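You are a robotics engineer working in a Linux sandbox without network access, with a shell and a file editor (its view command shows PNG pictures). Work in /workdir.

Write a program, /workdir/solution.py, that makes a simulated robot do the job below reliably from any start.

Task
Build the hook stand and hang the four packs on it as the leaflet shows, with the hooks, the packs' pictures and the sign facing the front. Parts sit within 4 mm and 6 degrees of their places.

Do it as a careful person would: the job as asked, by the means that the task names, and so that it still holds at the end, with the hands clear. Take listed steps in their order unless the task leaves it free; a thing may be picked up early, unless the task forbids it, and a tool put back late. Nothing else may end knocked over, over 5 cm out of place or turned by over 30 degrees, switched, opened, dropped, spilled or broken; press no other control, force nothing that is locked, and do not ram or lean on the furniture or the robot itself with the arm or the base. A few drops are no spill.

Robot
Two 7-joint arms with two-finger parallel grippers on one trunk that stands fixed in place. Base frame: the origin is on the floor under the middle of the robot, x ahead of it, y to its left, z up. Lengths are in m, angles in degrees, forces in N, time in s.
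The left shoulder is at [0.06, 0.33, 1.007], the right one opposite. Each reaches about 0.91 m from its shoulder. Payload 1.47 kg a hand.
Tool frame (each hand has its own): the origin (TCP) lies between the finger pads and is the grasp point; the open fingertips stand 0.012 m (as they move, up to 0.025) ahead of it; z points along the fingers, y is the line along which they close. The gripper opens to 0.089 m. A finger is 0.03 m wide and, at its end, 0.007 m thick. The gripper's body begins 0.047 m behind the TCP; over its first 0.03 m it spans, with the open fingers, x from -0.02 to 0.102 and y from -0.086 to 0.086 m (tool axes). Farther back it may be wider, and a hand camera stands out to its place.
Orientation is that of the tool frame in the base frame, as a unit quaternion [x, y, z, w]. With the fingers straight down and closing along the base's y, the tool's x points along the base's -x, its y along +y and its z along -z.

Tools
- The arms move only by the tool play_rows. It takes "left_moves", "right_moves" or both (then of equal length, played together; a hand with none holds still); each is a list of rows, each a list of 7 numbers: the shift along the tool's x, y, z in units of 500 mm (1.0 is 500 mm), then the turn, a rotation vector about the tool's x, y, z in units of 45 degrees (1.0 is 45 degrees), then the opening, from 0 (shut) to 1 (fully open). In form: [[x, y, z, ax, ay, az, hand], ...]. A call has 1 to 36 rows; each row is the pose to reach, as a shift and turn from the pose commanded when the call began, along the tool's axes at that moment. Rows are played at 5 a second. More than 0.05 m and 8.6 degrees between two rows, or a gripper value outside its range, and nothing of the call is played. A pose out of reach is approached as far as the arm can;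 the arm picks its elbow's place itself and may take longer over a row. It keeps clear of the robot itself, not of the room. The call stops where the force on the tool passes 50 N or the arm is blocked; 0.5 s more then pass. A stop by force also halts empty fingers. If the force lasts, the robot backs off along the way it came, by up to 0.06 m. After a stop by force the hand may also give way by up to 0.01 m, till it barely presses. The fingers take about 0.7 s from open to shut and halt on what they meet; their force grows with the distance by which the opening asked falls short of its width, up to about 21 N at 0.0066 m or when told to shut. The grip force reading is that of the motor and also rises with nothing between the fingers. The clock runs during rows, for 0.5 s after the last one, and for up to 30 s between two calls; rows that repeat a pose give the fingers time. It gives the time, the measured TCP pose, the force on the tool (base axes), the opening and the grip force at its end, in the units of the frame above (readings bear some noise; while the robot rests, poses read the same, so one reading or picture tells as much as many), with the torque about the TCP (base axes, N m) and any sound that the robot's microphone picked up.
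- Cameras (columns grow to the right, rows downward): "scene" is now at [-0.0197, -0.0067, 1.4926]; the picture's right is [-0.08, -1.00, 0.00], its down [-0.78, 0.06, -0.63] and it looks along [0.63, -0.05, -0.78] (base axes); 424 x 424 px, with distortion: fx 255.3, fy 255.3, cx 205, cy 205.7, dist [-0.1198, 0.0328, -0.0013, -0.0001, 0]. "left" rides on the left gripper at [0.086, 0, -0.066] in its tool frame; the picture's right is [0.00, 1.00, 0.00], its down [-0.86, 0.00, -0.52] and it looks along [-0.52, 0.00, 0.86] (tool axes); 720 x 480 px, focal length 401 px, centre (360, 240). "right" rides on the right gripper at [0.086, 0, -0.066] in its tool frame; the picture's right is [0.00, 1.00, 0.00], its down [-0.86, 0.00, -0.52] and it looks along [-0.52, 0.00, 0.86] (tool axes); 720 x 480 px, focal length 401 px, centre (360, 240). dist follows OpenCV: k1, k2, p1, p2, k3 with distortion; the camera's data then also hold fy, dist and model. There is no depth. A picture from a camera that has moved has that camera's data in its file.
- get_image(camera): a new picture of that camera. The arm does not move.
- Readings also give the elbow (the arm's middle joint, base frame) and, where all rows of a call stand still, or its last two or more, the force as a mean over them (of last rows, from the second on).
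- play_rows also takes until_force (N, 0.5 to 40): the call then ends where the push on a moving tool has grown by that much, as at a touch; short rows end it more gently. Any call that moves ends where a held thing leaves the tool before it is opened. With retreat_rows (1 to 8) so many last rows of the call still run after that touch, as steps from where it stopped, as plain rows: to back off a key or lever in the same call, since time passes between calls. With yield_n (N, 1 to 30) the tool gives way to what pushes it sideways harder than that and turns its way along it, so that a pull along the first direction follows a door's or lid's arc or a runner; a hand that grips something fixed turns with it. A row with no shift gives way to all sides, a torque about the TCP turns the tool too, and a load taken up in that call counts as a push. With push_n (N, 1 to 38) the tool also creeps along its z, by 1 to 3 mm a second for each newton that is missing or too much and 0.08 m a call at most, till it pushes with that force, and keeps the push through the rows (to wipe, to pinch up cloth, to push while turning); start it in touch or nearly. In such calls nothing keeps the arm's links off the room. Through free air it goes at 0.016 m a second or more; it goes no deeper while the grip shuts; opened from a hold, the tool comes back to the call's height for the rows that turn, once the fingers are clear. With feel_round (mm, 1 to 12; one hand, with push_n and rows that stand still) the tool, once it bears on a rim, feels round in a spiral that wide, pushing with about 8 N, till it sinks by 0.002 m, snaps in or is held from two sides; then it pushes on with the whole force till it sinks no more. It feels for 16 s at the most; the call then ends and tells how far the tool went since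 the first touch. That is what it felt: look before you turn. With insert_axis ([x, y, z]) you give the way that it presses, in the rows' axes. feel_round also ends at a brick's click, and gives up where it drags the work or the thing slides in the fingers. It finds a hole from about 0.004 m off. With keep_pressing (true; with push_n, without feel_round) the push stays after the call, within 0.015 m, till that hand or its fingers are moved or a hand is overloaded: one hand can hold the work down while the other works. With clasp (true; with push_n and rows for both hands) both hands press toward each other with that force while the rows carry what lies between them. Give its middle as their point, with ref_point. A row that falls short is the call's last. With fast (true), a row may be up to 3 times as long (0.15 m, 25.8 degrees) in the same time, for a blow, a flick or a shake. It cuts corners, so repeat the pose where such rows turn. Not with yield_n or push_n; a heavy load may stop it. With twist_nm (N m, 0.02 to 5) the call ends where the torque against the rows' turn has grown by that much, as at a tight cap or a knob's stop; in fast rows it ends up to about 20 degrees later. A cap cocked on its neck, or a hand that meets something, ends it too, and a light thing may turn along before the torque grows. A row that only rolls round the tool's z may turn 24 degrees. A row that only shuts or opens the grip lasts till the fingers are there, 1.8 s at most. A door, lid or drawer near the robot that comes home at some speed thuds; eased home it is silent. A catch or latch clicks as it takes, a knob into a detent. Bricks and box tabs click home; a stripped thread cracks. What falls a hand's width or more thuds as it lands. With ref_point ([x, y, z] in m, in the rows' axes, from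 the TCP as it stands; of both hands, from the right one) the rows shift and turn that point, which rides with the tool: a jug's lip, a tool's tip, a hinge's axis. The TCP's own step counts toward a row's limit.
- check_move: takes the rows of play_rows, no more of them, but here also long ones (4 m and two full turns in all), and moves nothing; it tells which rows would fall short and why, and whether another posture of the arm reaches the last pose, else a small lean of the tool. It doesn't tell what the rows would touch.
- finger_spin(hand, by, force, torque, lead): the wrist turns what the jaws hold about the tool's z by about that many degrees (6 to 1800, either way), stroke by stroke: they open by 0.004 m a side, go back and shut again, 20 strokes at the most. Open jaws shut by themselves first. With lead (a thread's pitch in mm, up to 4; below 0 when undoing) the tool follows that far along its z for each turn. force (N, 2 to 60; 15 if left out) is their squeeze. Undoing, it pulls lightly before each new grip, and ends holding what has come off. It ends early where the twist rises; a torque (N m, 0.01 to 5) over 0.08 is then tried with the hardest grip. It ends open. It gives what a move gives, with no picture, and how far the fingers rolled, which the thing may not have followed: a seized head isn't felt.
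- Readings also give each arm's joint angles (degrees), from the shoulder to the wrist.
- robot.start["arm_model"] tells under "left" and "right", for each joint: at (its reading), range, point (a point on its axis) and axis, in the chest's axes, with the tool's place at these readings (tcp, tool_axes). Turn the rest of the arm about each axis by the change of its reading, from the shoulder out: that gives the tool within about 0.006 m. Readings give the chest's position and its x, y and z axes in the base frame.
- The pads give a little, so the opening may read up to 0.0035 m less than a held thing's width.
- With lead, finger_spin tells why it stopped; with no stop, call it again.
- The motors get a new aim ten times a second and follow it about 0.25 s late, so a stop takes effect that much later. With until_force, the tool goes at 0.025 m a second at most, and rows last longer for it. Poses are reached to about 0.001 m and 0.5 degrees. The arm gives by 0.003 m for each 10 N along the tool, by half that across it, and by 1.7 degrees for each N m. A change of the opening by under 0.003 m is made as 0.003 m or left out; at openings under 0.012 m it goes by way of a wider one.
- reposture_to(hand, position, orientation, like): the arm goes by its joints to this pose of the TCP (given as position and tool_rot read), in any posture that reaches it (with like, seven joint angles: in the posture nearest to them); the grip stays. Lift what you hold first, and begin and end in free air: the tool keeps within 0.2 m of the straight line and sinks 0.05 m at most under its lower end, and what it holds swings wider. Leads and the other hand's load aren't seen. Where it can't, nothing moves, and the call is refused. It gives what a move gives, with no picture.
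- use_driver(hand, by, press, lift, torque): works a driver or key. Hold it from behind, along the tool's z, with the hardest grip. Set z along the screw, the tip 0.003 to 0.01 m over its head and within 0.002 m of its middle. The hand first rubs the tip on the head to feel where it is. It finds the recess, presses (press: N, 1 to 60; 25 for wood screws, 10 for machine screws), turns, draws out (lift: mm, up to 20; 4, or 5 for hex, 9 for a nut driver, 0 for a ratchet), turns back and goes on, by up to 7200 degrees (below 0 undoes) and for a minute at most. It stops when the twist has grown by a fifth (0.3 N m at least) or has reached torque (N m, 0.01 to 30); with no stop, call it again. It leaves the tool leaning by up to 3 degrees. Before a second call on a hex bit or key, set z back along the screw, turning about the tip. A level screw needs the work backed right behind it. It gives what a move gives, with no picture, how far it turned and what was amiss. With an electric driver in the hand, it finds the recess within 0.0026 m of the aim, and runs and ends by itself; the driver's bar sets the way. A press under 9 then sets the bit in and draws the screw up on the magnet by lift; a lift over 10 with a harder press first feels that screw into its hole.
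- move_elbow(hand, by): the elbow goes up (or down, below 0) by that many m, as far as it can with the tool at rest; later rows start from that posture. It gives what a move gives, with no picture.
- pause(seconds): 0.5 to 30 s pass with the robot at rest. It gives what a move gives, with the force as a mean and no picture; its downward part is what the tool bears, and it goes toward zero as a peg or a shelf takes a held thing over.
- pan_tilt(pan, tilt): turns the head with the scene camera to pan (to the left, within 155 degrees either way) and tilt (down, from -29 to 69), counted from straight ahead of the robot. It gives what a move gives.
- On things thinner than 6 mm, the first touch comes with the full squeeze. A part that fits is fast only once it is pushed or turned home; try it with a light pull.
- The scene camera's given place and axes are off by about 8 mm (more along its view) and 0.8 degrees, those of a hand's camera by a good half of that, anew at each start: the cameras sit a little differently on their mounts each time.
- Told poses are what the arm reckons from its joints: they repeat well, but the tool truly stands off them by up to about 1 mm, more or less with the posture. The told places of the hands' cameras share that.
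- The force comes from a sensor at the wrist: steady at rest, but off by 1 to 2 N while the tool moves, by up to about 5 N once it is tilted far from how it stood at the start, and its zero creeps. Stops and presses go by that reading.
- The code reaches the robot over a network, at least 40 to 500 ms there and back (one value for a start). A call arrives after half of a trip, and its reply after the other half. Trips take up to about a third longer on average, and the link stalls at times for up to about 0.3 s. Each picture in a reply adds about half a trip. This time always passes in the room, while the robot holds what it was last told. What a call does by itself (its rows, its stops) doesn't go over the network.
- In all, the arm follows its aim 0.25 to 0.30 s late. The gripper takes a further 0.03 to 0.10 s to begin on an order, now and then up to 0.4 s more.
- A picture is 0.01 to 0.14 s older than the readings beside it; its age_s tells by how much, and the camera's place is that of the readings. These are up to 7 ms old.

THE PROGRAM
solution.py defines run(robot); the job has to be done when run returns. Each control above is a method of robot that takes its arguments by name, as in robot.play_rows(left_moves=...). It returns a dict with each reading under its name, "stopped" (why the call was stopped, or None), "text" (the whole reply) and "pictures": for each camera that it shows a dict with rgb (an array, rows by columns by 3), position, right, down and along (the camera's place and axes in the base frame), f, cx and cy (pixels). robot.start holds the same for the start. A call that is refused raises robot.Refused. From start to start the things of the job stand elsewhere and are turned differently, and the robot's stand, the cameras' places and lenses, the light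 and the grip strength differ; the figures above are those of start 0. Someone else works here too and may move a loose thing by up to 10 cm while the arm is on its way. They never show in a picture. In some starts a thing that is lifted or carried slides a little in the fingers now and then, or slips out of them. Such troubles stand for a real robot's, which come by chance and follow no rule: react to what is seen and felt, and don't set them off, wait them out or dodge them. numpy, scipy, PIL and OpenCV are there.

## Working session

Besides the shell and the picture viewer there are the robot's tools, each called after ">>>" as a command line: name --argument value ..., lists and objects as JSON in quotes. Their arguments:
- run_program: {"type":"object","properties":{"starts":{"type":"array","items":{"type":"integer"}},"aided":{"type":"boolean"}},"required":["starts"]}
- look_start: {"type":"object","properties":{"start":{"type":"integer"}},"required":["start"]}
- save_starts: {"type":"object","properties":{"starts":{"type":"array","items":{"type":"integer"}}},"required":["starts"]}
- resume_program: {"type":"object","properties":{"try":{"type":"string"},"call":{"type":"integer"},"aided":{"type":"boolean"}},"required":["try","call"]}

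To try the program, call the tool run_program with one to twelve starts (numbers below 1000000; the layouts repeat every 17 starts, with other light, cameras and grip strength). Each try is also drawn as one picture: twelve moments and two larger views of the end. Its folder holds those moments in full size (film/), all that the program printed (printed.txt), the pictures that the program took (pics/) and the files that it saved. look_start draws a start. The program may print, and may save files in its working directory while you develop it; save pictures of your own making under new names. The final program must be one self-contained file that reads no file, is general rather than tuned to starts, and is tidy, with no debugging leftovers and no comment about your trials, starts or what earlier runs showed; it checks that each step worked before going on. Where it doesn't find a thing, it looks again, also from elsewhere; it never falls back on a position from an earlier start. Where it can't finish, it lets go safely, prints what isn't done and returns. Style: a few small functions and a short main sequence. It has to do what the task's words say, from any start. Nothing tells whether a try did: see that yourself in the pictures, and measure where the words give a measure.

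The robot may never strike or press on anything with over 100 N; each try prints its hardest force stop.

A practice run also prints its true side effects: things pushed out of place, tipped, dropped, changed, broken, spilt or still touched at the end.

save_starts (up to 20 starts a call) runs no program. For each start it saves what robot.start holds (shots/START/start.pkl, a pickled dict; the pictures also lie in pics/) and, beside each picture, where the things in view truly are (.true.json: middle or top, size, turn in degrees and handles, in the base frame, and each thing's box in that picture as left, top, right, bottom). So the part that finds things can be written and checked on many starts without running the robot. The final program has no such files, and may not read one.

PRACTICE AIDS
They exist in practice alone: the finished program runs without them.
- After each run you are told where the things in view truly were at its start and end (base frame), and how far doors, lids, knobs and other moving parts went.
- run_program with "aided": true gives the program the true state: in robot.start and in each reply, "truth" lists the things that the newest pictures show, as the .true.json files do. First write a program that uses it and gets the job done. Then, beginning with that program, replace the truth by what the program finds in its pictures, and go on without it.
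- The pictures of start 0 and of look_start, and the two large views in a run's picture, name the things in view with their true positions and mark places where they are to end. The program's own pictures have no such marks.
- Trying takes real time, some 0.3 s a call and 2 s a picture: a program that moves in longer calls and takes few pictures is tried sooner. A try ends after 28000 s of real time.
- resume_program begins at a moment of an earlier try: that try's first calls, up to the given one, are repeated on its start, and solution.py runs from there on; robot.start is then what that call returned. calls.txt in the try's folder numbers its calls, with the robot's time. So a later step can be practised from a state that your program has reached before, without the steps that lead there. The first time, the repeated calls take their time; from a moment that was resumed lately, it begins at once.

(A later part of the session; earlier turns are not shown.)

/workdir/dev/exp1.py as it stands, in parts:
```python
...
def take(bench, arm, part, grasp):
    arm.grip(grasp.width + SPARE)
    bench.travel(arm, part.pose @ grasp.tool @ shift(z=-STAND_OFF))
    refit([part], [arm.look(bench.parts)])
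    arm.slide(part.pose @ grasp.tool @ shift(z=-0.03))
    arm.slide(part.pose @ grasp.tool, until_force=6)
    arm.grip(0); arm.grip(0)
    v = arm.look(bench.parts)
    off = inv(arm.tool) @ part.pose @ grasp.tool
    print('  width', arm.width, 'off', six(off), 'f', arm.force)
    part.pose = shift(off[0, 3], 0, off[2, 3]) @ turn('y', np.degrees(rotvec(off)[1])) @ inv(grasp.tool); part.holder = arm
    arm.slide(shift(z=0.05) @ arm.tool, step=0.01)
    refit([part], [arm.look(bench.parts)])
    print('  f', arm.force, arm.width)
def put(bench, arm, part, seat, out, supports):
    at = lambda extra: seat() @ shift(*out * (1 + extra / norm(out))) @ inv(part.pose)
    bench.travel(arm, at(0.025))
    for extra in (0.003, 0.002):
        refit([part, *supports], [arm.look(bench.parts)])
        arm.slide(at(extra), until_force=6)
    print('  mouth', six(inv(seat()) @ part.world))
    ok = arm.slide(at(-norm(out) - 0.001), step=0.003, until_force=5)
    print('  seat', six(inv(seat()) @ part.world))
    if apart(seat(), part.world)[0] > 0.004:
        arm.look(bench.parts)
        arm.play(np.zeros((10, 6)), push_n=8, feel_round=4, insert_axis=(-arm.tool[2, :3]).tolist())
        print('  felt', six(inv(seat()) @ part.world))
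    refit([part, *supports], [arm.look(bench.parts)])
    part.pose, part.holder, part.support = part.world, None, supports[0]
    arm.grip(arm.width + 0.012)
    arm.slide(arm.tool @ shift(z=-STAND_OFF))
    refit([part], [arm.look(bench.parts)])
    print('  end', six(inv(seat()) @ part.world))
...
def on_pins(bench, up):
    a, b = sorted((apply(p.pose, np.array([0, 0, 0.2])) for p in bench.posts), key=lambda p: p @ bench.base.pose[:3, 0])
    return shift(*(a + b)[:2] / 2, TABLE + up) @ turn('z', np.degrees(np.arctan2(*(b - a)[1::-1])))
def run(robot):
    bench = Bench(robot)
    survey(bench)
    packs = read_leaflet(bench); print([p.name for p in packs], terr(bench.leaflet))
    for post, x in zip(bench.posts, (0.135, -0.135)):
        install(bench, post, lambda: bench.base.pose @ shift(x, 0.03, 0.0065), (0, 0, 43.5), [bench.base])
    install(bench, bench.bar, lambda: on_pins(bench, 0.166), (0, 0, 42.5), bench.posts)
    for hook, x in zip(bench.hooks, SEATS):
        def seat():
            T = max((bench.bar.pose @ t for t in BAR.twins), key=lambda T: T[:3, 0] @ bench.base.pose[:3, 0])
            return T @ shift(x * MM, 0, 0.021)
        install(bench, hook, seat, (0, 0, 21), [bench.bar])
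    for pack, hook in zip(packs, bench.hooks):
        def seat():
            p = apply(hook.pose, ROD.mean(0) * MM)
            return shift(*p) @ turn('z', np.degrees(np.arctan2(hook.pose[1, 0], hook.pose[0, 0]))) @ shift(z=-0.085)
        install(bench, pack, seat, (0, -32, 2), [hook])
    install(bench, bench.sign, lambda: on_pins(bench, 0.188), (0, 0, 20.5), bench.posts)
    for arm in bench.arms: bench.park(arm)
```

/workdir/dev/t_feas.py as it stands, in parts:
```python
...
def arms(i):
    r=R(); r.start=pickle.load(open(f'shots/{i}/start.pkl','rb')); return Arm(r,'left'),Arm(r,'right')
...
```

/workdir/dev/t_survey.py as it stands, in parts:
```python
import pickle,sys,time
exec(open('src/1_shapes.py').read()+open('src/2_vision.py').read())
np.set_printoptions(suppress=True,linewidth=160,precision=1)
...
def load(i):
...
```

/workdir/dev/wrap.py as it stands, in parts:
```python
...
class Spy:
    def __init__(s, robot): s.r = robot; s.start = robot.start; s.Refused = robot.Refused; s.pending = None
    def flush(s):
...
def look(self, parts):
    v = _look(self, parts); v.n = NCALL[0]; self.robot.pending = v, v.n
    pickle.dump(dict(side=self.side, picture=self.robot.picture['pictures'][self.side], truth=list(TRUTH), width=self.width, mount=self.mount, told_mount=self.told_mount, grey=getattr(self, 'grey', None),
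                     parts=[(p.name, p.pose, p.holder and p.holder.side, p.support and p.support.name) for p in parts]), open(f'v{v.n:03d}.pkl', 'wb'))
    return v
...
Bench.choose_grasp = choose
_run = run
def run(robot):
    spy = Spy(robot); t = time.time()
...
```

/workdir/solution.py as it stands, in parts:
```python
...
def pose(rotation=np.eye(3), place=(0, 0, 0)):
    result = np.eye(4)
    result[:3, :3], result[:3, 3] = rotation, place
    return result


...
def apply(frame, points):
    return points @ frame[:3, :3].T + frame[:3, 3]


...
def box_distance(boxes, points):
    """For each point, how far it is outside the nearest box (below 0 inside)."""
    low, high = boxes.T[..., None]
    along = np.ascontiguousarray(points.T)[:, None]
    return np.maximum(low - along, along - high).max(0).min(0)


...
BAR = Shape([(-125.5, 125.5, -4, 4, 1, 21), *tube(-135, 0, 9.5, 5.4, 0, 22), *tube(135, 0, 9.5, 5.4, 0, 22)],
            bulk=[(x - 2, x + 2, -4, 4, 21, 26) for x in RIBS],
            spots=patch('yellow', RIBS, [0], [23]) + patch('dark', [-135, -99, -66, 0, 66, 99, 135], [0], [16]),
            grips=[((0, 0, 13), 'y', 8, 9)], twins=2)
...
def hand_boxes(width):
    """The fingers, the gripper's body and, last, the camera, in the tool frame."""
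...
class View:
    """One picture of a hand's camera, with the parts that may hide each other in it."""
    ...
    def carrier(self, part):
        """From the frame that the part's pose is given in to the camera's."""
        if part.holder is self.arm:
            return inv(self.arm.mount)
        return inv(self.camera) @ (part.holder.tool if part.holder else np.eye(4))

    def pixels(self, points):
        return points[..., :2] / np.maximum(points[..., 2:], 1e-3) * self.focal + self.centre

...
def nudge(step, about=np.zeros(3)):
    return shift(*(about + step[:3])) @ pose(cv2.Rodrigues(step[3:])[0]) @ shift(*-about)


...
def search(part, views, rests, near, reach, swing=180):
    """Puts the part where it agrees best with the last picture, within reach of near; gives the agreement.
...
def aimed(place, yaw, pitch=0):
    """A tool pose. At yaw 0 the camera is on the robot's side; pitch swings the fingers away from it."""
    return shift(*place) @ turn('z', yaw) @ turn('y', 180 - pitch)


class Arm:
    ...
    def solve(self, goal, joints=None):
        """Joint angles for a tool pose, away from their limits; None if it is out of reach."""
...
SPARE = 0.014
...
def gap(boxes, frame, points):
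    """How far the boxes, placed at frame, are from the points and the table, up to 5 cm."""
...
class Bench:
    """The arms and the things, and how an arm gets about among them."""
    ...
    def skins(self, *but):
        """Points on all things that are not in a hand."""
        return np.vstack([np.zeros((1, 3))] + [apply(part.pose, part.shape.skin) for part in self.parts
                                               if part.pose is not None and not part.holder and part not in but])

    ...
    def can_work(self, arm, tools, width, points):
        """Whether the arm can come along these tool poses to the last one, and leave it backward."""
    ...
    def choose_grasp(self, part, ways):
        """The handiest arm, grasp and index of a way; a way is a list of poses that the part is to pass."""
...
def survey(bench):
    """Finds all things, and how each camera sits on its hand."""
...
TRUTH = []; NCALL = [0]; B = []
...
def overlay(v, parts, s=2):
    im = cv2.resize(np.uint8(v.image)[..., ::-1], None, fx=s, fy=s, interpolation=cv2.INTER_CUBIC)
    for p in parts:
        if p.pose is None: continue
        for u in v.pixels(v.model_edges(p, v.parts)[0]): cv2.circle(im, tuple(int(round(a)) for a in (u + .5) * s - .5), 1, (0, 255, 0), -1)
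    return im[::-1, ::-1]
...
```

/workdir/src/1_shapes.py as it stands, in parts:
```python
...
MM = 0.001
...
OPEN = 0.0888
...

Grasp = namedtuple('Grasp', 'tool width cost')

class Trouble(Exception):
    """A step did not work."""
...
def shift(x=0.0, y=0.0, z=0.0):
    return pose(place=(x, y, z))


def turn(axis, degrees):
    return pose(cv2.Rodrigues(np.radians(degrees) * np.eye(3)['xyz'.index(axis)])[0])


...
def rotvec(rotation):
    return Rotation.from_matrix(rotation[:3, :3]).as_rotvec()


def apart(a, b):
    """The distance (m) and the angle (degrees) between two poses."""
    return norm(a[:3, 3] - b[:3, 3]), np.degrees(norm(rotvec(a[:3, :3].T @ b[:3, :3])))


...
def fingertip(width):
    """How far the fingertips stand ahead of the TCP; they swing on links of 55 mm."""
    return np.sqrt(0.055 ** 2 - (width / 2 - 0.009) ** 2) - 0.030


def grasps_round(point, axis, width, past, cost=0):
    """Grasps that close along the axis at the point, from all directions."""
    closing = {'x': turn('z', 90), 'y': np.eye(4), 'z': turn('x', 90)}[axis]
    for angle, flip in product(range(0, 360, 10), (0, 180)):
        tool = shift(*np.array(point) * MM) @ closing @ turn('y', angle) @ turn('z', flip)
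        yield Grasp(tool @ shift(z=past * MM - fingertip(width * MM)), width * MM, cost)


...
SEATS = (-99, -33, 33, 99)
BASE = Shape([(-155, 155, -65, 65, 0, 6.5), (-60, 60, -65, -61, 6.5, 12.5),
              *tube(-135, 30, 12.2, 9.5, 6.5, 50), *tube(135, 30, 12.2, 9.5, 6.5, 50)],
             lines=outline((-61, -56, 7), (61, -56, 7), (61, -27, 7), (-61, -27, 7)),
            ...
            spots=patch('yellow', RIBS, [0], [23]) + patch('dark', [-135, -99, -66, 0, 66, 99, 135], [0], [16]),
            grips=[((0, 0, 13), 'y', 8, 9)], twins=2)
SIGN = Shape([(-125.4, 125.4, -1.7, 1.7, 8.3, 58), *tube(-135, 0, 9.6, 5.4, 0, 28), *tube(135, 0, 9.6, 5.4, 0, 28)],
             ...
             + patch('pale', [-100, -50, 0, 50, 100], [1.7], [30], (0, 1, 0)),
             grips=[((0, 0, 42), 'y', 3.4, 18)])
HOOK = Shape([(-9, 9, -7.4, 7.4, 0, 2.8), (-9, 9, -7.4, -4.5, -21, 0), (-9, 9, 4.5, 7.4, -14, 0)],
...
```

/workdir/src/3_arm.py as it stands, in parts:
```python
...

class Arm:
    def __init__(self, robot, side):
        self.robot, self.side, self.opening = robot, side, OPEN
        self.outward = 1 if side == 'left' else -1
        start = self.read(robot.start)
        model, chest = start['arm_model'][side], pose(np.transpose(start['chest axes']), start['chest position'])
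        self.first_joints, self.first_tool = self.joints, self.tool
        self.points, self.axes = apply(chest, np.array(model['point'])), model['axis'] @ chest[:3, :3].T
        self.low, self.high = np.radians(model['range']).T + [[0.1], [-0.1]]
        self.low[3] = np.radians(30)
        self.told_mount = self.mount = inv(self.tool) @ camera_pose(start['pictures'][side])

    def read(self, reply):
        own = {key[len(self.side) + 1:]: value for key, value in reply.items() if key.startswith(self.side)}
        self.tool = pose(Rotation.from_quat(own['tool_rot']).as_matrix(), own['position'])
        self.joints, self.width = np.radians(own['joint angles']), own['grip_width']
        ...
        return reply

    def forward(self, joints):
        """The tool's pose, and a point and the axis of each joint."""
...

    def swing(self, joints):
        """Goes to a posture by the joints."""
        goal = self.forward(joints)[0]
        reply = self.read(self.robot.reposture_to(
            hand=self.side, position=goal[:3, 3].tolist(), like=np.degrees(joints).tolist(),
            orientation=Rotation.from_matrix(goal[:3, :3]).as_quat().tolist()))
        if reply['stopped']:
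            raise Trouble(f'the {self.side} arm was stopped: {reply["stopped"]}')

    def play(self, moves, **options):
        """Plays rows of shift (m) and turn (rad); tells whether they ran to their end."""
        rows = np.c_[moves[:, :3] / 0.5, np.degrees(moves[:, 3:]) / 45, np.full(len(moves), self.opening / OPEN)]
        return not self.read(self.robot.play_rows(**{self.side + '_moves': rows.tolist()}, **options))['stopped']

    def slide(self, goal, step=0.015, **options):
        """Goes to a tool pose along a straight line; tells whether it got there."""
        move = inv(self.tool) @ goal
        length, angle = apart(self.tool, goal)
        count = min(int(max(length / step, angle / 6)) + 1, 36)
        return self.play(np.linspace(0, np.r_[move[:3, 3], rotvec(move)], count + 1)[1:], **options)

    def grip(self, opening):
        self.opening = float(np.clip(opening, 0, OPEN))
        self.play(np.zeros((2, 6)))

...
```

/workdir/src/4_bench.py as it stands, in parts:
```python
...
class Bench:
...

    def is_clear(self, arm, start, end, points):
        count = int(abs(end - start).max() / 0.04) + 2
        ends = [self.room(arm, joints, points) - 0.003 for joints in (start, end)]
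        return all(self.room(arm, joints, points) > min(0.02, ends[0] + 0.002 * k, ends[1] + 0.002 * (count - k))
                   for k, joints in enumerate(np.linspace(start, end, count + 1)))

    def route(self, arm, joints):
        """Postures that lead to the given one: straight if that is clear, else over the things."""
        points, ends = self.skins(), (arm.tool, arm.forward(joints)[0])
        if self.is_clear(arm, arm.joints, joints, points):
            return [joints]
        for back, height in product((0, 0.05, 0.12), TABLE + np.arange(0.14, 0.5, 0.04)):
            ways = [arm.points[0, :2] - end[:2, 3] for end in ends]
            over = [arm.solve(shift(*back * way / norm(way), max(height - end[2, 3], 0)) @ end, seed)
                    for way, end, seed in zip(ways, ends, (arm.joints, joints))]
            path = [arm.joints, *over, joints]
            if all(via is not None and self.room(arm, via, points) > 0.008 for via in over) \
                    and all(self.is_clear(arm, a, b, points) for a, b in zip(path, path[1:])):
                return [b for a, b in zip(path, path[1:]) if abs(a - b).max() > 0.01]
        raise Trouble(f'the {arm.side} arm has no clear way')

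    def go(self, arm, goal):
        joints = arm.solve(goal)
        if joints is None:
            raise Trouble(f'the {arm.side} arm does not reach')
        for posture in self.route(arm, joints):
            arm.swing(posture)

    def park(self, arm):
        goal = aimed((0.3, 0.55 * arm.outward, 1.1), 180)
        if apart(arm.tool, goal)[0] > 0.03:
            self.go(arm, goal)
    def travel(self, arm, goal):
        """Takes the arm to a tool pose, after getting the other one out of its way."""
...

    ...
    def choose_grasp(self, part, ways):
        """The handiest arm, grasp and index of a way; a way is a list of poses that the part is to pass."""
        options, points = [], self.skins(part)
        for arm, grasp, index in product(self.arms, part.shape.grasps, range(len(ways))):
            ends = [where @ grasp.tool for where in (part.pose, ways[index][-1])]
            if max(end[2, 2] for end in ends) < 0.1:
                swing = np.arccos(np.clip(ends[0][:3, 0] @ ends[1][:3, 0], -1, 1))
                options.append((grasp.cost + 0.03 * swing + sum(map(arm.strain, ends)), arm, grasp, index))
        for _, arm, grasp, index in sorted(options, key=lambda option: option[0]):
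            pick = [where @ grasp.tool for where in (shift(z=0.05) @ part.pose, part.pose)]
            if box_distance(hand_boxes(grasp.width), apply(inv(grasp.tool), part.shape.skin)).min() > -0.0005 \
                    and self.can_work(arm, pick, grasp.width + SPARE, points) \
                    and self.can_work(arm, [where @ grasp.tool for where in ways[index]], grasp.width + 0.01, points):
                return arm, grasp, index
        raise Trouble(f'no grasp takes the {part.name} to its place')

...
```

```bash
cd /workdir && grep -v '^ *$' runs/009_start9/printed.txt | grep -v '^  #' | cut -c1-220
```

```text
swing  [ 0.3  0.4 -0.4][-0.   0.2 -0.1]
pause [ 0.2  0.5 -0.2][-0.   0.2 -0. ]
pause [ 0.2  0.5 -0.2][-0.   0.2 -0. ]
(0, 0, 0) False [ 0.2  0.5 -0.2][-0.   0.2 -0. ] [ 32.   36.2  -1.1  52.7   0.8  91.1 -58.9]
(0.5, 0, 0) False [-0.3  0.5 -0.2][-0.   0.2 -0. ] [ 32.   36.2  -1.1  52.7   0.8  91.1 -58.9]
(0.5, 0, 0) False [0.1 0.2 0. ][-0.   0.2 -0. ] [ 32.   36.4  -1.1  52.3   0.8  91.2 -58.8]
(0.5, 0, 0) False [-0.5  0.2 -0.1][-0.   0.2 -0. ] [ 32.   36.4  -1.1  52.3   0.8  91.2 -58.9]
(-0.5, 0, 0) False [ 0.   0.2 -0.1][-0.   0.2 -0. ] [ 32.   36.4  -1.1  52.3   0.8  91.2 -58.9]
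(-0.5, 0, 0) False [ 0.5  0.2 -0.1][-0.   0.2 -0. ] [ 32.   36.4  -1.1  52.3   0.8  91.2 -58.9]
(-0.5, 0, 0) False [-0.1  0.3  0.1][-0.   0.2 -0. ] [ 32.   36.2  -1.1  52.7   0.8  91.  -58.9]
(0, 0.5, 0) False [ 0.1 -0.1  0.1][-0.   0.2 -0. ] [ 32.   36.2  -1.1  52.7   0.8  91.  -58.9]
(0, 0.5, 0) False [ 0.1 -0.6  0.1][-0.   0.2 -0. ] [ 32.   36.2  -1.1  52.7   0.8  91.  -58.9]
(0, 0.5, 0) False [0.3 0.1 0.1][-0.   0.2 -0. ] [ 32.   35.9  -1.1  53.2   0.8  90.9 -58.9]
(0, -0.5, 0) False [0.2 0.5 0.2][-0.   0.2 -0. ] [ 32.   35.9  -1.1  53.2   0.8  90.9 -58.9]
(0, -0.5, 0) False [ 0.1 -0.3  0.1][-0.   0.2 -0. ] [ 31.9  36.2  -1.1  52.7   0.8  91.  -58.9]
(0, 0, 1) False [-0.1 -0.2 -0. ][-0.   0.2 -0. ] [ 32.   36.1  -1.1  53.1   0.8  90.8 -58.9]
(0, 0, 1) False [ 0.1 -0.2  0.1][-0.   0.2 -0. ] [ 32.   36.   -1.   53.4   0.8  90.6 -58.9]
(0, 0, 3) False [ 0.1 -0.3  0.4][-0.   0.2 -0. ] [ 31.9  35.7  -1.   54.3   0.8  89.9 -58.9]
(0, 0, 20) False [-0.1 -0.2 -0.4][-0.   0.2 -0. ] [ 31.9  34.4  -0.9  59.6   0.7  85.8 -58.9]
(0, 0, 0) False [-0.2 -0.1  0.1][-0.   0.2 -0. ] [ 31.9  34.4  -0.9  59.8   0.7  85.8 -58.9]
(0, 0, -25) False [-0.1 -0.1  0.7][-0.   0.2 -0. ] [ 31.8  36.1  -0.7  53.    0.6  90.9 -58.9]
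(0, 0, 20) True [-0.3  0.3 -0.4][-0.   0.2 -0. ] [ 31.8  34.6  -0.6  58.6   0.5  86.7 -58.8]
(0, 0, 1) True [-0.4  0.4 -0. ][-0.   0.2 -0. ] [ 31.8  34.5  -0.6  58.9   0.5  86.5 -58.8]
(0.5, 0, 0) True [ 0.3  0.  -0.1][-0.   0.2 -0. ] [ 31.8  34.7  -0.6  58.5   0.5  86.7 -58.8]
(0, 0, 5) True [0.2 0.3 0.2][-0.   0.2 -0. ] [ 31.8  34.5  -0.6  59.8   0.5  85.7 -58.8]
(0, 0, 5) True [ 0.2  0.2 -0. ][-0.   0.2 -0. ] [ 31.8  34.2  -0.5  61.    0.5  84.7 -58.8]
(0, 0, 5) False [ 0.1 -0.1 -0.3][-0.   0.2 -0. ] [ 31.8  34.1  -0.5  62.    0.5  83.9 -58.8]
swing  [-0.1 -0.5 -0.4][ 0.1 -0.1 -0.2]
pause [ 0.1 -0.2 -0.4][ 0.1 -0.1 -0.1]
pause [ 0.1 -0.2 -0.4][ 0.1 -0.1 -0.1]
(0, 0, 0) False [ 0.1 -0.2 -0.4][ 0.1 -0.1 -0.1] [ 37.2  -1.9  -6.1 107.1  -8.6  68.8  53.9]
(0.5, 0, 0) False [-0.4 -0.2 -0.4][ 0.1 -0.1 -0.1] [ 37.2  -1.9  -6.1 107.1  -8.6  68.8  53.9]
(0.5, 0, 0) False [ 0.4  0.2 -0.1][ 0.1 -0.1 -0.1] [ 37.2  -1.7  -6.2 107.   -8.5  68.8  53.8]
(0.5, 0, 0) False [-0.2  0.1 -0.1][ 0.1 -0.1 -0.1] [ 37.2  -1.7  -6.2 107.   -8.5  68.8  53.8]
(-0.5, 0, 0) False [ 0.3  0.1 -0.1][ 0.1 -0.1 -0.1] [ 37.2  -1.7  -6.2 107.   -8.5  68.8  53.8]
(-0.5, 0, 0) False [ 0.8  0.1 -0.1][ 0.1 -0.1 -0.1] [ 37.2  -1.7  -6.2 107.   -8.5  68.8  53.8]
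(-0.5, 0, 0) False [ 0.1 -0.1 -0.4][ 0.1 -0.1 -0.1] [ 37.2  -1.9  -6.1 107.2  -8.6  68.8  53.9]
(0, 0.5, 0) False [ 0.   0.4 -0.4][ 0.1 -0.1 -0.1] [ 37.2  -1.7  -6.1 107.   -8.5  68.8  53.9]
(0, 0.5, 0) False [ 0.2 -0.1 -0.4][ 0.1 -0.1 -0.1] [ 37.2  -1.7  -6.1 107.   -8.6  68.8  53.9]
(0, 0.5, 0) False [-0.2  0.4 -0.4][ 0.1 -0.1 -0.1] [ 37.3  -1.6  -6.  106.8  -8.5  68.8  54. ]
(0, -0.5, 0) False [ 0.2 -0.2 -0.4][ 0.1 -0.1 -0.1] [ 37.2  -1.7  -6.1 107.   -8.6  68.8  53.9]
(0, -0.5, 0) False [ 0.1  0.4 -0.4][ 0.1 -0.1 -0.1] [ 37.2  -1.7  -6.1 107.   -8.6  68.8  53.9]
(0, 0, 1) False [-0.2  0.2 -0. ][ 0.1 -0.1 -0.1] [ 37.2  -1.7  -6.1 107.2  -8.6  68.6  53.9]
(0, 0, 1) False [-0.3  0.  -0.1][ 0.1 -0.1 -0.1] [ 37.2  -1.7  -6.1 107.3  -8.6  68.5  54. ]
(0, 0, 3) False [0.1 0.2 0.2][ 0.2 -0.1 -0.1] [ 37.1  -1.5  -6.1 107.6  -8.6  68.   53.9]
(0, 0, 20) False [-0.  -0.  -0.2][ 0.1 -0.1 -0.1] [ 36.8  -0.9  -6.2 110.1  -8.7  64.8  53.9]
(0, 0, 0) False [-0.1 -0.1 -0.1][ 0.1 -0.1 -0.1] [ 36.8  -0.9  -6.2 110.1  -8.6  64.8  53.9]
(0, 0, -25) False [-0.5  0.2 -0.4][ 0.1 -0.1 -0.1] [ 36.9  -1.9  -5.7 107.2  -8.6  68.7  54. ]
(0, 0, 20) True [-0.3 -0.5  0.4][ 0.2 -0.1 -0.1] [ 36.5  -1.1  -5.9 109.6  -8.6  65.6  53.9]
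(0, 0, 1) True [-0.4 -0.2  0.2][ 0.1 -0.1 -0.1] [ 36.5  -1.1  -5.8 109.7  -8.6  65.4  54. ]
(0.5, 0, 0) True [ 0.1 -0.2  0.3][ 0.1 -0.1 -0.1] [ 36.5  -1.   -5.9 109.6  -8.6  65.4  53.9]
(0, 0, 5) True [ 0.6  0.3 -0.2][ 0.1 -0.1 -0.1] [ 36.4  -0.7  -5.9 110.   -8.6  64.7  53.9]
(0, 0, 5) True [0.4 0.5 0.2][ 0.2 -0.1 -0.1] [ 36.3  -0.4  -5.9 110.5  -8.6  63.9  53.9]
(0, 0, 5) False [-0.4  0.2 -0.3][ 0.1 -0.1 -0.1] [ 36.2  -0.3  -5.9 111.2  -8.7  63.1  53.9]
END calls 55 real 48 cpu 1
```

```bash
cd /workdir && python3 - <<'E'
s=open('src/3_arm.py').read()
s=s.replace("self.first_joints, self.first_tool = self.joints, self.tool\n","self.first_joints, self.first_tool, self.aim = self.joints, self.tool, self.tool\n")
a=s.index('    def swing'); b=s.index('    def grip')
s=s[:a]+'''    def swing(self, joints):
        """Goes to a posture by the joints."""
        self.aim = self.forward(joints)[0]
        reply = self.read(self.robot.reposture_to(
            hand=self.side, position=self.aim[:3, 3].tolist(), like=np.degrees(joints).tolist(),
            orientation=Rotation.from_matrix(self.aim[:3, :3]).as_quat().tolist()))
        if reply['stopped']:
            self.aim = self.tool
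            raise Trouble(f'the {self.side} arm was stopped: {reply["stopped"]}')

    def rows(self, goals):
        moves = [inv(self.aim) @ goal for goal in goals]
        return np.array([[*move[:3, 3] / 0.5, *np.degrees(rotvec(move)) / 45, self.opening / OPEN]
                         for move in moves]).tolist()

    def slide(self, goal, step=0.015, **options):
        """Goes to a tool pose along a straight line; tells whether nothing stopped it."""
        return play({self: between(self.aim, goal, step)}, **options)

'''+s[b:]
s=s.replace("self.play(np.zeros((2, 6)))","play({self: [self.aim] * 3})")
s=s.replace('''class Arm:
''','''def between(start, end, step):
    """Poses on the straight way to end, about step apart."""
    length, angle = apart(start, end)
    move = inv(start) @ end
    shares = np.linspace(0, 1, min(int(max(length / step, angle / 6)) + 2, 37))[1:]
    return [start @ nudge(share * np.r_[move[:3, 3], rotvec(move)]) for share in shares]


def play(goals, **options):
    """Takes each arm through its list of tool poses; tells whether nothing stopped them."""
    robot = next(iter(goals)).robot
    reply = robot.play_rows(**{f'{arm.side}_moves': arm.rows(poses) for arm, poses in goals.items()}, **options)
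    for arm, poses in goals.items():
        arm.read(reply)
        length, angle = apart(arm.tool, poses[-1])
        arm.aim = arm.tool if reply['stopped'] or length > 0.002 or angle > 1 else poses[-1]
    return not reply['stopped']


class Arm:
''')
open('src/3_arm.py','w').write(s)
s=open('src/1_shapes.py').read()
s=s.replace("Grasp = namedtuple('Grasp', 'tool width cost')","""# tool: the tool's pose in the part's frame. entry: the same before the jaws shut and set the part square.
Grasp = namedtuple('Grasp', 'tool entry width cost')""")
s=s.replace("""    for angle, flip in product(range(0, 360, 10), (0, 180)):
        tool = shift(*np.array(point) * MM) @ closing @ turn('y', angle) @ turn('z', flip)
        yield Grasp(tool @ shift(z=past * MM - fingertip(width * MM)), width * MM, cost)
""","""    back = shift(z=past * MM - fingertip(width * MM))
    for angle, flip, lean in product(range(0, 360, 10), (0, 180), (0, 8, -8, 16, -16)):
        tool = shift(*np.array(point) * MM) @ closing @ turn('y', angle) @ turn('z', flip)
        yield Grasp(tool @ back, tool @ turn('x', lean) @ back, width * MM, cost + 0.1 * abs(lean))
""")
s=s.replace("(-155, 155, -65, 65, 0, 6.5), (-60, 60, -65, -61, 6.5, 12.5)","(-155, 155, -65, 65, 0, 7), (-60, 60, -65, -61, 7, 12.5)").replace("12.2, 9.5, 6.5, 50","12.2, 9.5, 7, 50")
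open('src/1_shapes.py','w').write(s)
s=open('src/4_bench.py').read()
s=s.replace("ends = [where @ grasp.tool for where in (part.pose, ways[index][-1])]","ends = part.pose @ grasp.entry, ways[index][-1] @ grasp.tool")
s=s.replace("pick = [where @ grasp.tool for","pick = [where @ grasp.entry for")
open('src/4_bench.py','w').write(s)
s=open('dev/exp1.py').read()
s=s.replace("part.pose @ grasp.tool","part.pose @ grasp.entry").replace("arm.play(np.zeros((10, 6)), ","play({arm: [arm.aim] * 10}, ").replace("0.0065","0.008").replace("(0, 0, 43.5)","(0, 0, 42)").replace("0.166","0.168").replace("0.188","0.190").replace("arm.grip(0); arm.grip(0)","arm.grip(0)")
open('dev/exp1.py','w').write(s)
E
cat src/[1-5]*.py dev/exp1.py dev/wrap.py > solution.py && python3 -c "import solution"
```

```text
(no output)
```

>>> run_program --starts '[9]' --aided true

```text
start 9: the program ran to its end; ended at 172 s after 87 calls; force stops 0; side effects: none; picture: runs/010_start9/film.png
truly, at the start (base frame, m): stand base middle [0.533, -0.011, 0.765], turned 89.0 degrees; stand post middle [0.562, 0.37, 0.853], turned -109.0 degrees; stand post middle [0.533, 0.284, 0.853], turned -109.0 degrees; cross bar middle [0.774, 0.11, 0.753], turned -66.0 degrees; display hook middle [0.47, 0.429, 0.78], turned -109.0 degrees; display hook middle [0.455, 0.384, 0.78], turned -109.0 degrees; display hook middle [0.44, 0.338, 0.78], turned -109.0 degrees; display hook middle [0.424, 0.293, 0.78], turned -109.0 degrees; hair tie pack middle [0.589, -0.242, 0.788], turned 57.0 degrees; dental floss pack middle [0.674, -0.252, 0.788], turned -48.0 degrees; plaster pack middle [0.42, -0.134, 0.788], turned -21.0 degrees; lip balm pack middle [0.684, -0.191, 0.788], turned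 -99.0 degrees; offer sign middle [0.366, 0.058, 0.769], turned -88.0 degrees; parts board middle [0.49, 0.346, 0.765], turned -109.0 degrees
truly, at the end (base frame, m): stand base middle [0.533, -0.011, 0.765], turned 89.0 degrees; stand post middle [0.5, -0.146, 0.849], turned -91.0 degrees; stand post middle [0.505, 0.124, 0.849], turned -91.0 degrees; cross bar middle [0.774, 0.11, 0.753], turned -66.0 degrees; display hook middle [0.455, 0.384, 0.78], turned -109.0 degrees; display hook middle [0.44, 0.338, 0.78], turned -109.0 degrees; display hook middle [0.424, 0.293, 0.78], turned -109.0 degrees; hair tie pack middle [0.589, -0.242, 0.788], turned 57.0 degrees; dental floss pack middle [0.674, -0.252, 0.788], turned -48.0 degrees; plaster pack middle [0.42, -0.134, 0.788], turned -21.0 degrees; lip balm pack middle [0.684, -0.191, 0.788], turned -99.0 degrees; offer sign middle [0.366, 0.058, 0.769], turned -88.0 degrees
```

```bash
cd /workdir && grep -v '^ *$' runs/010_start9/printed.txt | sed -n '/PLAN cross/,$p' | cut -c1-220 | head -120
```

```text
(no output)
```

```bash
cd /workdir && cat > dev/off.py <<'E'
import pickle,sys,time,re,glob
sys.path.insert(0,'/workdir')
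import solution as S
from solution import *
class R: pass
def state(run,n):
    d=glob.glob(f'/workdir/runs/{run}*')[0]; i=int(re.search(r'start(\d+)',d).group(1))
    r=R(); r.start=pickle.load(open(f'/workdir/shots/{i%17}/start.pkl','rb')); b=Bench(r)
    return b,view(b,run,n)
def view(b,run,n,poses=True):
    d=glob.glob(f'/workdir/runs/{run}*')[0]
    D=pickle.load(open(f'{d}/v{n:03d}.pkl','rb')); A={a.side:a for a in b.arms}; P={p.name:p for p in b.parts}
    a=A[D['side']]; a.width,a.mount,a.told_mount,a.grey=D['width'],D['mount'],D['told_mount'],D['grey']
    if poses:
        for name,T,h,s in D['parts']: P[name].pose,P[name].holder,P[name].support=T,A.get(h),P.get(s)
    v=View(a,D['picture'],b.parts); a.tool=a.aim=v.tool; v.n=n; S.TRUTH[:]=D['truth']; q=a.solve(a.tool)
    if q is not None: a.joints=q
    return v
E
cat > tmp/t.py <<'E'
exec(open('dev/off.py').read())
b,v=state('010',87); arm=b.arms[0]; part=b.bar; pts=b.skins(part)
seat=on_pins(b,.168)
for g in BAR.grasps:
    T=part.pose@g.entry
    if g.tool[2,2]<-.999:
        print(g.cost,T[:3,2],arm.solve(T) is not None,arm.solve(shift(z=.05)@T) is not None,'own %.4f'%box_distance(hand_boxes(g.width), apply(inv(g.tool), part.shape.skin)).min(),'%.4f %.4f'%(gap(hand_boxes(g.width+SPARE),T,pts),gap(hand_boxes(g.width+SPARE),T@shift(z=-.055),pts)), b.can_work(arm,[shift(z=.067)@seat@g.tool,seat@g.tool],.018,pts))
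print(b.leaflet.pose[:3,3]*1000)
b,v=state('010',30)
L=b.leaflet; im=overlay(v,[L],1).copy()
for y in (-100,-110,-120,-130):
    for u in v.pixels(apply(v.carrier(L)@L.pose,np.array([(x,y,140) for x in range(-300,301,50)])*MM)): cv2.circle(im,(int(719-u[0]),int(479-u[1])),1,(0,0,255),-1)
cv2.imwrite('tmp/a.png',im)
E
ls runs/010_start9/*.pkl | tr '\n' ' '; OMP_NUM_THREADS=1 python3 tmp/t.py
```

```text
runs/010_start9/v004.pkl runs/010_start9/v007.pkl runs/010_start9/v010.pkl runs/010_start9/v013.pkl runs/010_start9/v017.pkl runs/010_start9/v020.pkl runs/010_start9/v023.pkl runs/010_start9/v026.pkl runs/010_start9/v029.pkl runs/010_start9/v032.pkl runs/010_start9/v037.pkl runs/010_start9/v042.pkl runs/010_start9/v045.pkl runs/010_start9/v048.pkl runs/010_start9/v051.pkl runs/010_start9/v055.pkl runs/010_start9/v059.pkl runs/010_start9/v065.pkl runs/010_start9/v070.pkl runs/010_start9/v073.pkl runs/010_start9/v076.pkl runs/010_start9/v079.pkl runs/010_start9/v083.pkl runs/010_start9/v087.pkl 0.0 [ 0. -0. -1.] False False own 0.0000 -0.0263 -0.0143 True
0.8 [-0.1 -0.1 -1. ] False False own 0.0000 -0.0296 -0.0195 True
0.8 [ 0.1  0.1 -1. ] False False own 0.0000 -0.0182 -0.0133 True
1.6 [-0.3 -0.1 -1. ] False False own 0.0000 -0.0326 -0.0364 True
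1.6 [ 0.3  0.1 -1. ] True True own 0.0000 -0.0094 -0.0052 True
0.0 [ 0. -0. -1.] False False own -0.0000 -0.0263 -0.0143 True
0.8 [ 0.1  0.1 -1. ] False False own -0.0000 -0.0182 -0.0133 True
0.8 [-0.1 -0.1 -1. ] False False own -0.0000 -0.0296 -0.0195 True
1.6 [ 0.3  0.1 -1. ] True True own -0.0000 -0.0094 -0.0052 True
1.6 [-0.3 -0.1 -1. ] False False own -0.0000 -0.0326 -0.0364 True
[928.8  68.  740.7]Traceback (most recent call last):
  File "/workdir/tmp/t.py", line 9, in <module>
    b,v=state('010',30)
        ~~~~~^^^^^^^^^^
  File "<string>", line 9, in state
  File "<string>", line 12, in view
FileNotFoundError: [Errno 2] No such file or directory: '/workdir/runs/010_start9/v030.pkl'
```

```bash
cd /workdir && rm -f tmp/a.png; sed -i "s/state('010',30)/state('010',32)/" tmp/t.py && OMP_NUM_THREADS=1 python3 tmp/t.py >/dev/null; python3 - <<'E'
s=open('src/1_shapes.py').read()
s=s.replace("grips=[((0, 0, 13), 'y', 8, 9)], twins=2)","grips=[((x, 0, 13), 'y', 8, 8, abs(x) / 66) for x in (0, 66, -66, 105, -105)], twins=2)")
open('src/1_shapes.py','w').write(s)
E
cat src/[1-5]*.py dev/exp1.py dev/wrap.py > solution.py && python3 - <<'E'
exec(open('dev/off.py').read())
b,v=state('010',87); seat=on_pins(b,.168)
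b.choose_grasp(b.bar,[[shift(z=.067)@seat@t,seat@t] for t in BAR.twins])
E
```

```text
#0 PLAN cross bar left w 8 at [-107.9    0.    29.5] tilt -10 cam [-1.   0.  -0.2] (1,) 0.3s
```

View /workdir/tmp/a.png

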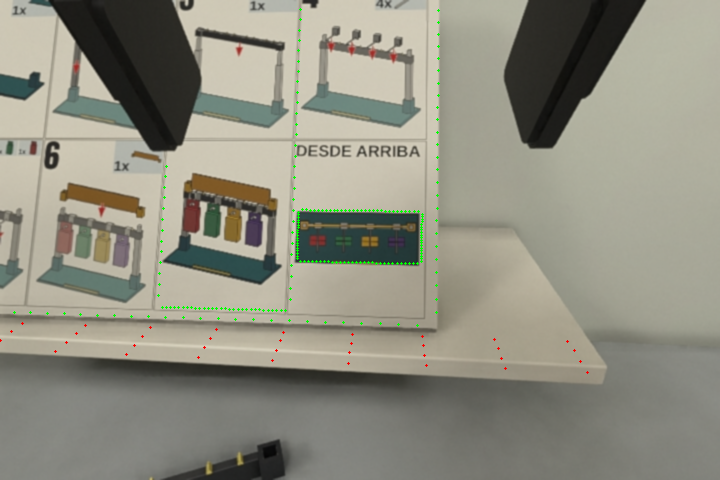

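>>> run_program --starts '[9]' --aided true

```text
start 9: the program ran to its end; ended at 218 s after 112 calls; force stops 0; side effects: hk bar is still touched; picture: runs/011_start9/film.png
truly, at the start (base frame, m): stand base middle [0.533, -0.011, 0.765], turned 89.0 degrees; stand post middle [0.562, 0.37, 0.853], turned -109.0 degrees; stand post middle [0.533, 0.284, 0.853], turned -109.0 degrees; cross bar middle [0.774, 0.11, 0.753], turned -66.0 degrees; display hook middle [0.47, 0.429, 0.78], turned -109.0 degrees; display hook middle [0.455, 0.384, 0.78], turned -109.0 degrees; display hook middle [0.44, 0.338, 0.78], turned -109.0 degrees; display hook middle [0.424, 0.293, 0.78], turned -109.0 degrees; hair tie pack middle [0.589, -0.242, 0.788], turned 57.0 degrees; dental floss pack middle [0.674, -0.252, 0.788], turned -48.0 degrees; plaster pack middle [0.42, -0.134, 0.788], turned -21.0 degrees; lip balm pack middle [0.684, -0.191, 0.788], turned -99.0 degrees; offer sign middle [0.366, 0.058, 0.769], turned -88.0 degrees; parts board middle [0.49, 0.346, 0.765], turned -109.0 degrees
truly, at the end (base frame, m): stand base middle [0.533, -0.011, 0.765], turned 89.0 degrees; stand post middle [0.5, -0.146, 0.849], turned -91.0 degrees; stand post middle [0.505, 0.124, 0.849], turned -91.0 degrees; cross bar middle [0.774, 0.11, 0.802], turned -66.0 degrees; display hook middle [0.47, 0.429, 0.78], turned -109.0 degrees; display hook middle [0.455, 0.384, 0.78], turned -109.0 degrees; display hook middle [0.44, 0.338, 0.78], turned -109.0 degrees; display hook middle [0.424, 0.293, 0.78], turned -109.0 degrees; hair tie pack middle [0.589, -0.242, 0.788], turned 57.0 degrees; dental floss pack middle [0.674, -0.252, 0.788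], turned -48.0 degrees; plaster pack middle [0.42, -0.134, 0.788], turned -21.0 degrees; lip balm pack middle [0.684, -0.191, 0.788], turned -99.0 degrees; offer sign middle [0.366, 0.058, 0.769], turned -88.0 degrees; leaflet middle [0.933, 0.068, 1.013], turned -89.0 degrees; parts board middle [0.49, 0.346, 0.765], turned -109.0 degrees
```

```bash
cd /workdir && grep -v '^ *$' runs/011_start9/printed.txt | sed -n '/PLAN cross/,$p' | cut -c1-220 | head -70
```

```text
#87 PLAN cross bar left w 8 at [-107.9    0.    29.5] tilt -10 cam [-1.   0.  -0.2] (1,) 0.3s
  v91 fit post 1 moved [ 0.  -0.1  0. ][ 0.3 -0.1  3.3] agree 0.94 err [0.6 0.7 1. ] yaw 1.1 tilt 0.1/0
  v94 fit post 1 moved [-0.  -0.3 -0.1][-0.   0.1 -2.7] agree 0.90 err [0.3 0.5 0.9] yaw -1.7 tilt 0.0/0
  v97 fit post 2 moved [ 0.1  0.2 -0. ][ 0.   0.2 -0. ] agree 0.49 err [0.7 0.9 0.5] yaw -0.2 tilt 0.6/0
  v100 fit post 2 moved [ 0.  -0.  -0.1][ 0.  -0.2  1.8] agree 0.78 err [0.6 1.2 0.4] yaw 1.6 tilt 0.4/0
  v104 fit cross bar moved [-0.3 -0.7 -0. ][0. 0. 0.] agree 0.81 err [0.1 0.7 0.8] yaw -0.1 tilt 0.1/0
  #106 play_rows left {'until_force': 6} f [-0.3 -0.9  0.1] w 21.5  
  width 0.0081 off [-0.2 -0.  -0.6][-0.1 -0.2 -0.1] f [-0.3 -0.8  0.3]
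  v112 fit cross bar moved [-0.5  0.   0.7][ 0.  -0.1  0. ] agree 0.49 err [-0.3  0.5  1.8] yaw -0.3 tilt 0.1/0
  f [-0.3 -0.6 -0.6] 0.0081
Traceback (most recent call last):
  File "solution.py", line 924, in run
    try: _run(spy)
         ~~~~^^^^^
  File "solution.py", line 853, in run
    install(bench, bench.bar, lambda: on_pins(bench, 0.168), (0, 0, 42.5), bench.posts)
    ~~~~~~~^^^^^^^^^^^^^^^^^^^^^^^^^^^^^^^^^^^^^^^^^^^^^^^^^^^^^^^^^^^^^^^^^^^^^^^^^^^^
  File "solution.py", line 837, in install
    bench.travel(arm, shift(.45, 0, 1.1) @ turn('z', 0) @ turn('x', -60 * arm.outward) @ aimed((0, 0, 0), 180))
    ~~~~~~~~~~~~^^^^^^^^^^^^^^^^^^^^^^^^^^^^^^^^^^^^^^^^^^^^^^^^^^^^^^^^^^^^^^^^^^^^^^^^^^^^^^^^^^^^^^^^^^^^^^^
  File "solution.py", line 658, in travel
    self.go(arm, goal)
    ~~~~~~~^^^^^^^^^^^
  File "solution.py", line 647, in go
    for posture in self.route(arm, joints):
                   ~~~~~~~~~~^^^^^^^^^^^^^
  File "solution.py", line 641, in route
    raise Trouble(f'the {arm.side} arm has no clear way')
<run_path>.Trouble: the left arm has no clear way
END calls 112 real 184 cpu 30
```

```bash
cd /workdir && python3 - <<'E'
s=open('src/4_bench.py').read()
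a=s.index('    def is_clear'); b=s.index('    def go(')
s=s[:a]+'''    def is_clear(self, arm, start, end, points):
        """Whether a swing keeps 2 cm from all things, or less only while it leaves or nears a tighter end."""
        length = abs(end - start) @ LEVERS + 1e-6
        first, last = (self.room(arm, joints, points) - 0.003 for joints in (start, end))
        done = 0
        while done < length:
            room = self.room(arm, start + (end - start) * done / length, points)
            if room < min(0.02, first + 0.05 * done, last + 0.05 * (length - done)):
                return False
            done += max(room, 0.008)
        return True

    def route(self, arm, joints):
        """Postures that lead to the given one. Ways grow up and back from both ends till two can be joined."""
        points, random = self.skins(), np.random.default_rng(0)
        outs, ins = [[arm.joints]], [[joints]]
        for count in range(300):
            if self.is_clear(arm, outs[-1][-1], ins[-1][-1], points):
                path = outs[-1] + ins[-1][::-1]
                for k in range(len(path) - 2, 0, -1):
                    if self.is_clear(arm, path[k - 1], path[k + 1], points):
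                        del path[k]
                return path[1:]
            for ways in (outs, ins):
                way = ways[-1 if count < 4 else random.integers(len(ways))]
                via = arm.solve(shift(*random.normal((-0.01, 0, 0.05), min(0.004 * count, 0.05))) @ arm.forward(way[-1])[0], way[-1])
                if via is not None and self.room(arm, via, points) > 0.015 and self.is_clear(arm, way[-1], via, points):
                    ways.append(way + [via])
        raise Trouble(f'the {arm.side} arm has no clear way')

'''+s[b:]
s=s.replace("SPARE =","LEVERS = np.array([0.7, 0.6, 0.5, 0.4, 0.3, 0.3, 0.2])\nSPARE =")
open('src/4_bench.py','w').write(s)
s=open('dev/wrap.py').read()
s=s.replace("_run = run\n","""def restore(bench, run, n):
    import glob
    A = {a.side: a for a in bench.arms}; P = {p.name: p for p in bench.parts}
    for f in sorted(glob.glob(f'/workdir/runs/{run}*/v*.pkl')):
        if int(f[-7:-4]) > n: break
        D = pickle.load(open(f, 'rb')); a = A[D['side']]; a.mount, a.told_mount, a.grey = D['mount'], D['told_mount'], D['grey']
    for name, T, h, s in D['parts']:
        P[name].pose, P[name].holder, P[name].support = T, A.get(h), P.get(s)
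    for a in bench.arms: a.opening = 0 if any(p.holder is a for p in bench.parts) else a.width
    NCALL[0] = n
_run = run
""")
s=s.replace("s.start = robot.start;","s.start = dict(robot.start); s.start['pictures'] = dict(s.start.get('pictures') or {}); [s.start['pictures'].update(robot.get_image(camera=c)['pictures']) for c in ('left', 'right') if c not in s.start['pictures']];")
open('dev/wrap.py','w').write(s)
s=open('dev/exp1.py').read()
a=s.index("    survey(bench)"); b=s.index("    for hook, x in")
s=s[:a]+'''    restore(bench, '011', 112); packs = [bench.packs[k] for k in (0, 2, 1, 3)]
    arm, part = bench.arms[0], bench.bar
    bench.travel(arm, shift(.5, 0.05, 1.1) @ turn('x', -50) @ aimed((0, 0, 0), 180))
    other = bench.arms[1]
    p = min(apply(part.world, np.array([[.135, 0, 0], [-.135, 0, 0]])), key=lambda p: -p[0])
    try:
        bench.go(other, aimed(p, 70, 60) @ shift(*-apply(other.mount, np.array([0, 0, .19])))); other.look(bench.parts)
    except Exception as e: print(e)
    put(bench, arm, part, lambda: on_pins(bench, 0.168) @ BAR.twins[1], np.array([0, 0, .0425]), bench.posts)
'''+s[b:]
open('dev/exp1b.py','w').write(s)
E
cat src/[1-5]*.py dev/exp1b.py dev/wrap.py > solution.py && OMP_NUM_THREADS=1 python3 - <<'E'
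exec(open('dev/off.py').read())
b,v=state('011',112); a=b.arms[0]; t=time.time()
for q in b.route(a,a.solve(shift(.5, 0.05, 1.1) @ turn('x', -50) @ aimed((0, 0, 0), 180))): print(a.forward(q)[0][:3,3]*1000)
print(time.time()-t)
E
```

```text
[692.1 157.5 817.1]
[ 456.7  128.8 1213.1]
[ 500.   50. 1100.]
2.3873393535614014
```

>>> resume_program --try "011_start9" --call 112 --aided true

```text
start 9: the program ran to its end; ended at 250 s after 17 calls; force stops 0; side effects: none; picture: runs/012_start9/film.png
truly, at the start (base frame, m): stand base middle [0.533, -0.011, 0.765], turned 89.0 degrees; stand post middle [0.562, 0.37, 0.853], turned -109.0 degrees; stand post middle [0.533, 0.284, 0.853], turned -109.0 degrees; cross bar middle [0.774, 0.11, 0.753], turned -66.0 degrees; display hook middle [0.47, 0.429, 0.78], turned -109.0 degrees; display hook middle [0.455, 0.384, 0.78], turned -109.0 degrees; display hook middle [0.44, 0.338, 0.78], turned -109.0 degrees; display hook middle [0.424, 0.293, 0.78], turned -109.0 degrees; hair tie pack middle [0.589, -0.242, 0.788], turned 57.0 degrees; dental floss pack middle [0.674, -0.252, 0.788], turned -48.0 degrees; plaster pack middle [0.42, -0.134, 0.788], turned -21.0 degrees; lip balm pack middle [0.684, -0.191, 0.788], turned -99.0 degrees; offer sign middle [0.366, 0.058, 0.769], turned -88.0 degrees; parts board middle [0.49, 0.346, 0.765], turned -109.0 degrees
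truly, at the end (base frame, m): stand base middle [0.533, -0.011, 0.765], turned 89.0 degrees; stand post middle [0.5, -0.146, 0.849], turned -91.0 degrees; stand post middle [0.505, 0.124, 0.849], turned -91.0 degrees; cross bar middle [0.503, -0.011, 0.921], turned -91.0 degrees; display hook middle [0.47, 0.429, 0.78], turned -109.0 degrees; display hook middle [0.455, 0.384, 0.78], turned -109.0 degrees; display hook middle [0.44, 0.338, 0.78], turned -109.0 degrees; display hook middle [0.424, 0.293, 0.78], turned -109.0 degrees; hair tie pack middle [0.589, -0.242, 0.788], turned 57.0 degrees; dental floss pack middle [0.674, -0.252, 0.788], turned -48.0 degrees; plaster pack middle [0.42, -0.134, 0.788], turned -21.0 degrees; lip balm pack middle [0.684, -0.191, 0.788], turned -99.0 degrees; offer sign middle [0.366, 0.058, 0.769], turned -88.0 degrees; parts board middle [0.49, 0.346, 0.765], turned -109.0 degrees; leaflet middle [0.933, 0.068, 1.013], turned -89.0 degrees
```

```bash
cd /workdir && grep -v '^ *$' runs/012*/printed.txt | cut -c1-220 | head -70
```

```text
the right arm does not reach
  v117 fit cross bar moved [-0.5 -0.   0.7][ 0.  -0.1 -0. ] agree 0.43 err [-0.1  1.1  2.1] yaw -0.1 tilt 0.1/0
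  v117 fit post 1 moved [ 0.6  0.5 -0. ][-0.  -0.3  2.6] agree 0.93 err [0.8 0.3 0.9] yaw 0.9 tilt 0.2/0
  v117 fit post 2 moved [ 0. -0.  0.][ 0. -0.  0.] agree 0.00 err [0.6 1.2 0.4] yaw 1.6 tilt 0.4/0
  #118 play_rows left {'until_force': 6} f [-0.3 -1.  -0.9] w 8.1  
  v120 fit cross bar moved [-0.   0.   0.2][ 0.  -0.1  0. ] agree 0.37 err [-0.1  0.8  1.4] yaw -0.1 tilt 0.1/0
  v120 fit post 1 moved [-0.3  0.1  0.1][0.1 0.  0.8] agree 0.94 err [0.7 0.5 1. ] yaw 1.7 tilt 0.2/0
  v120 fit post 2 moved [-0.  -0.1 -0. ][-0.  -0.  -0.2] agree 0.13 err [0.6 1.2 0.4] yaw 1.4 tilt 0.4/0
  #121 play_rows left {'until_force': 6} f [-0.4 -1.  -0.4] w 8.1  
  mouth [-0.6 -0.1 44.3][ 0.1 -0.   0. ]
  #122 play_rows left {'until_force': 5} f [-0.5 -0.9  3.4] w 8.1  
  seat [0.  0.3 2. ][ 0.2 -0.3  0. ]
  v124 fit cross bar moved [-0.  -0.  -0.1][-0.   0.1 -0. ] agree 0.44 err [0.2 1.3 1.8] yaw -0.1 tilt 0.3/0
  v124 fit post 1 moved [-0.1 -0.2  0. ][-0.  -0.  -0.5] agree 0.83 err [0.6 0.8 1. ] yaw 1.2 tilt 0.3/0
  v124 fit post 2 moved [-0. -0. -0.][ 0.  -0.  -0.1] agree 0.09 err [0.6 1.2 0.4] yaw 1.3 tilt 0.4/0
  v128 fit cross bar moved [-0.3 -0.1 -0.2][-0.   0.2 -0. ] agree 0.67 err [0.2 0.6 1.6] yaw -0.1 tilt 0.2/0
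  end [0.3 0.3 1.6][ 0.2  0.1 -0. ]
Traceback (most recent call last):
  File "solution.py", line 948, in run
    try: _run(spy)
         ~~~~^^^^^
  File "solution.py", line 872, in run
    install(bench, hook, seat, (0, 0, 21), [bench.bar])
    ~~~~~~~^^^^^^^^^^^^^^^^^^^^^^^^^^^^^^^^^^^^^^^^^^^^
  File "solution.py", line 839, in install
    arm, grasp, k = bench.choose_grasp(part, ways)
                    ~~~~~~~~~~~~~~~~~~^^^^^^^^^^^^
  File "solution.py", line 931, in choose
    t = time.process_time(); r = _choose(self, part, *a, **k); T = part.pose @ r[1].tool
                                 ~~~~~~~^^^^^^^^^^^^^^^^^^^^^
  File "solution.py", line 698, in choose_grasp
    raise Trouble(f'no grasp takes the {part.name} to its place')
<run_path>.Trouble: no grasp takes the hook 1 to its place
END calls 128 real 34 cpu 7
```

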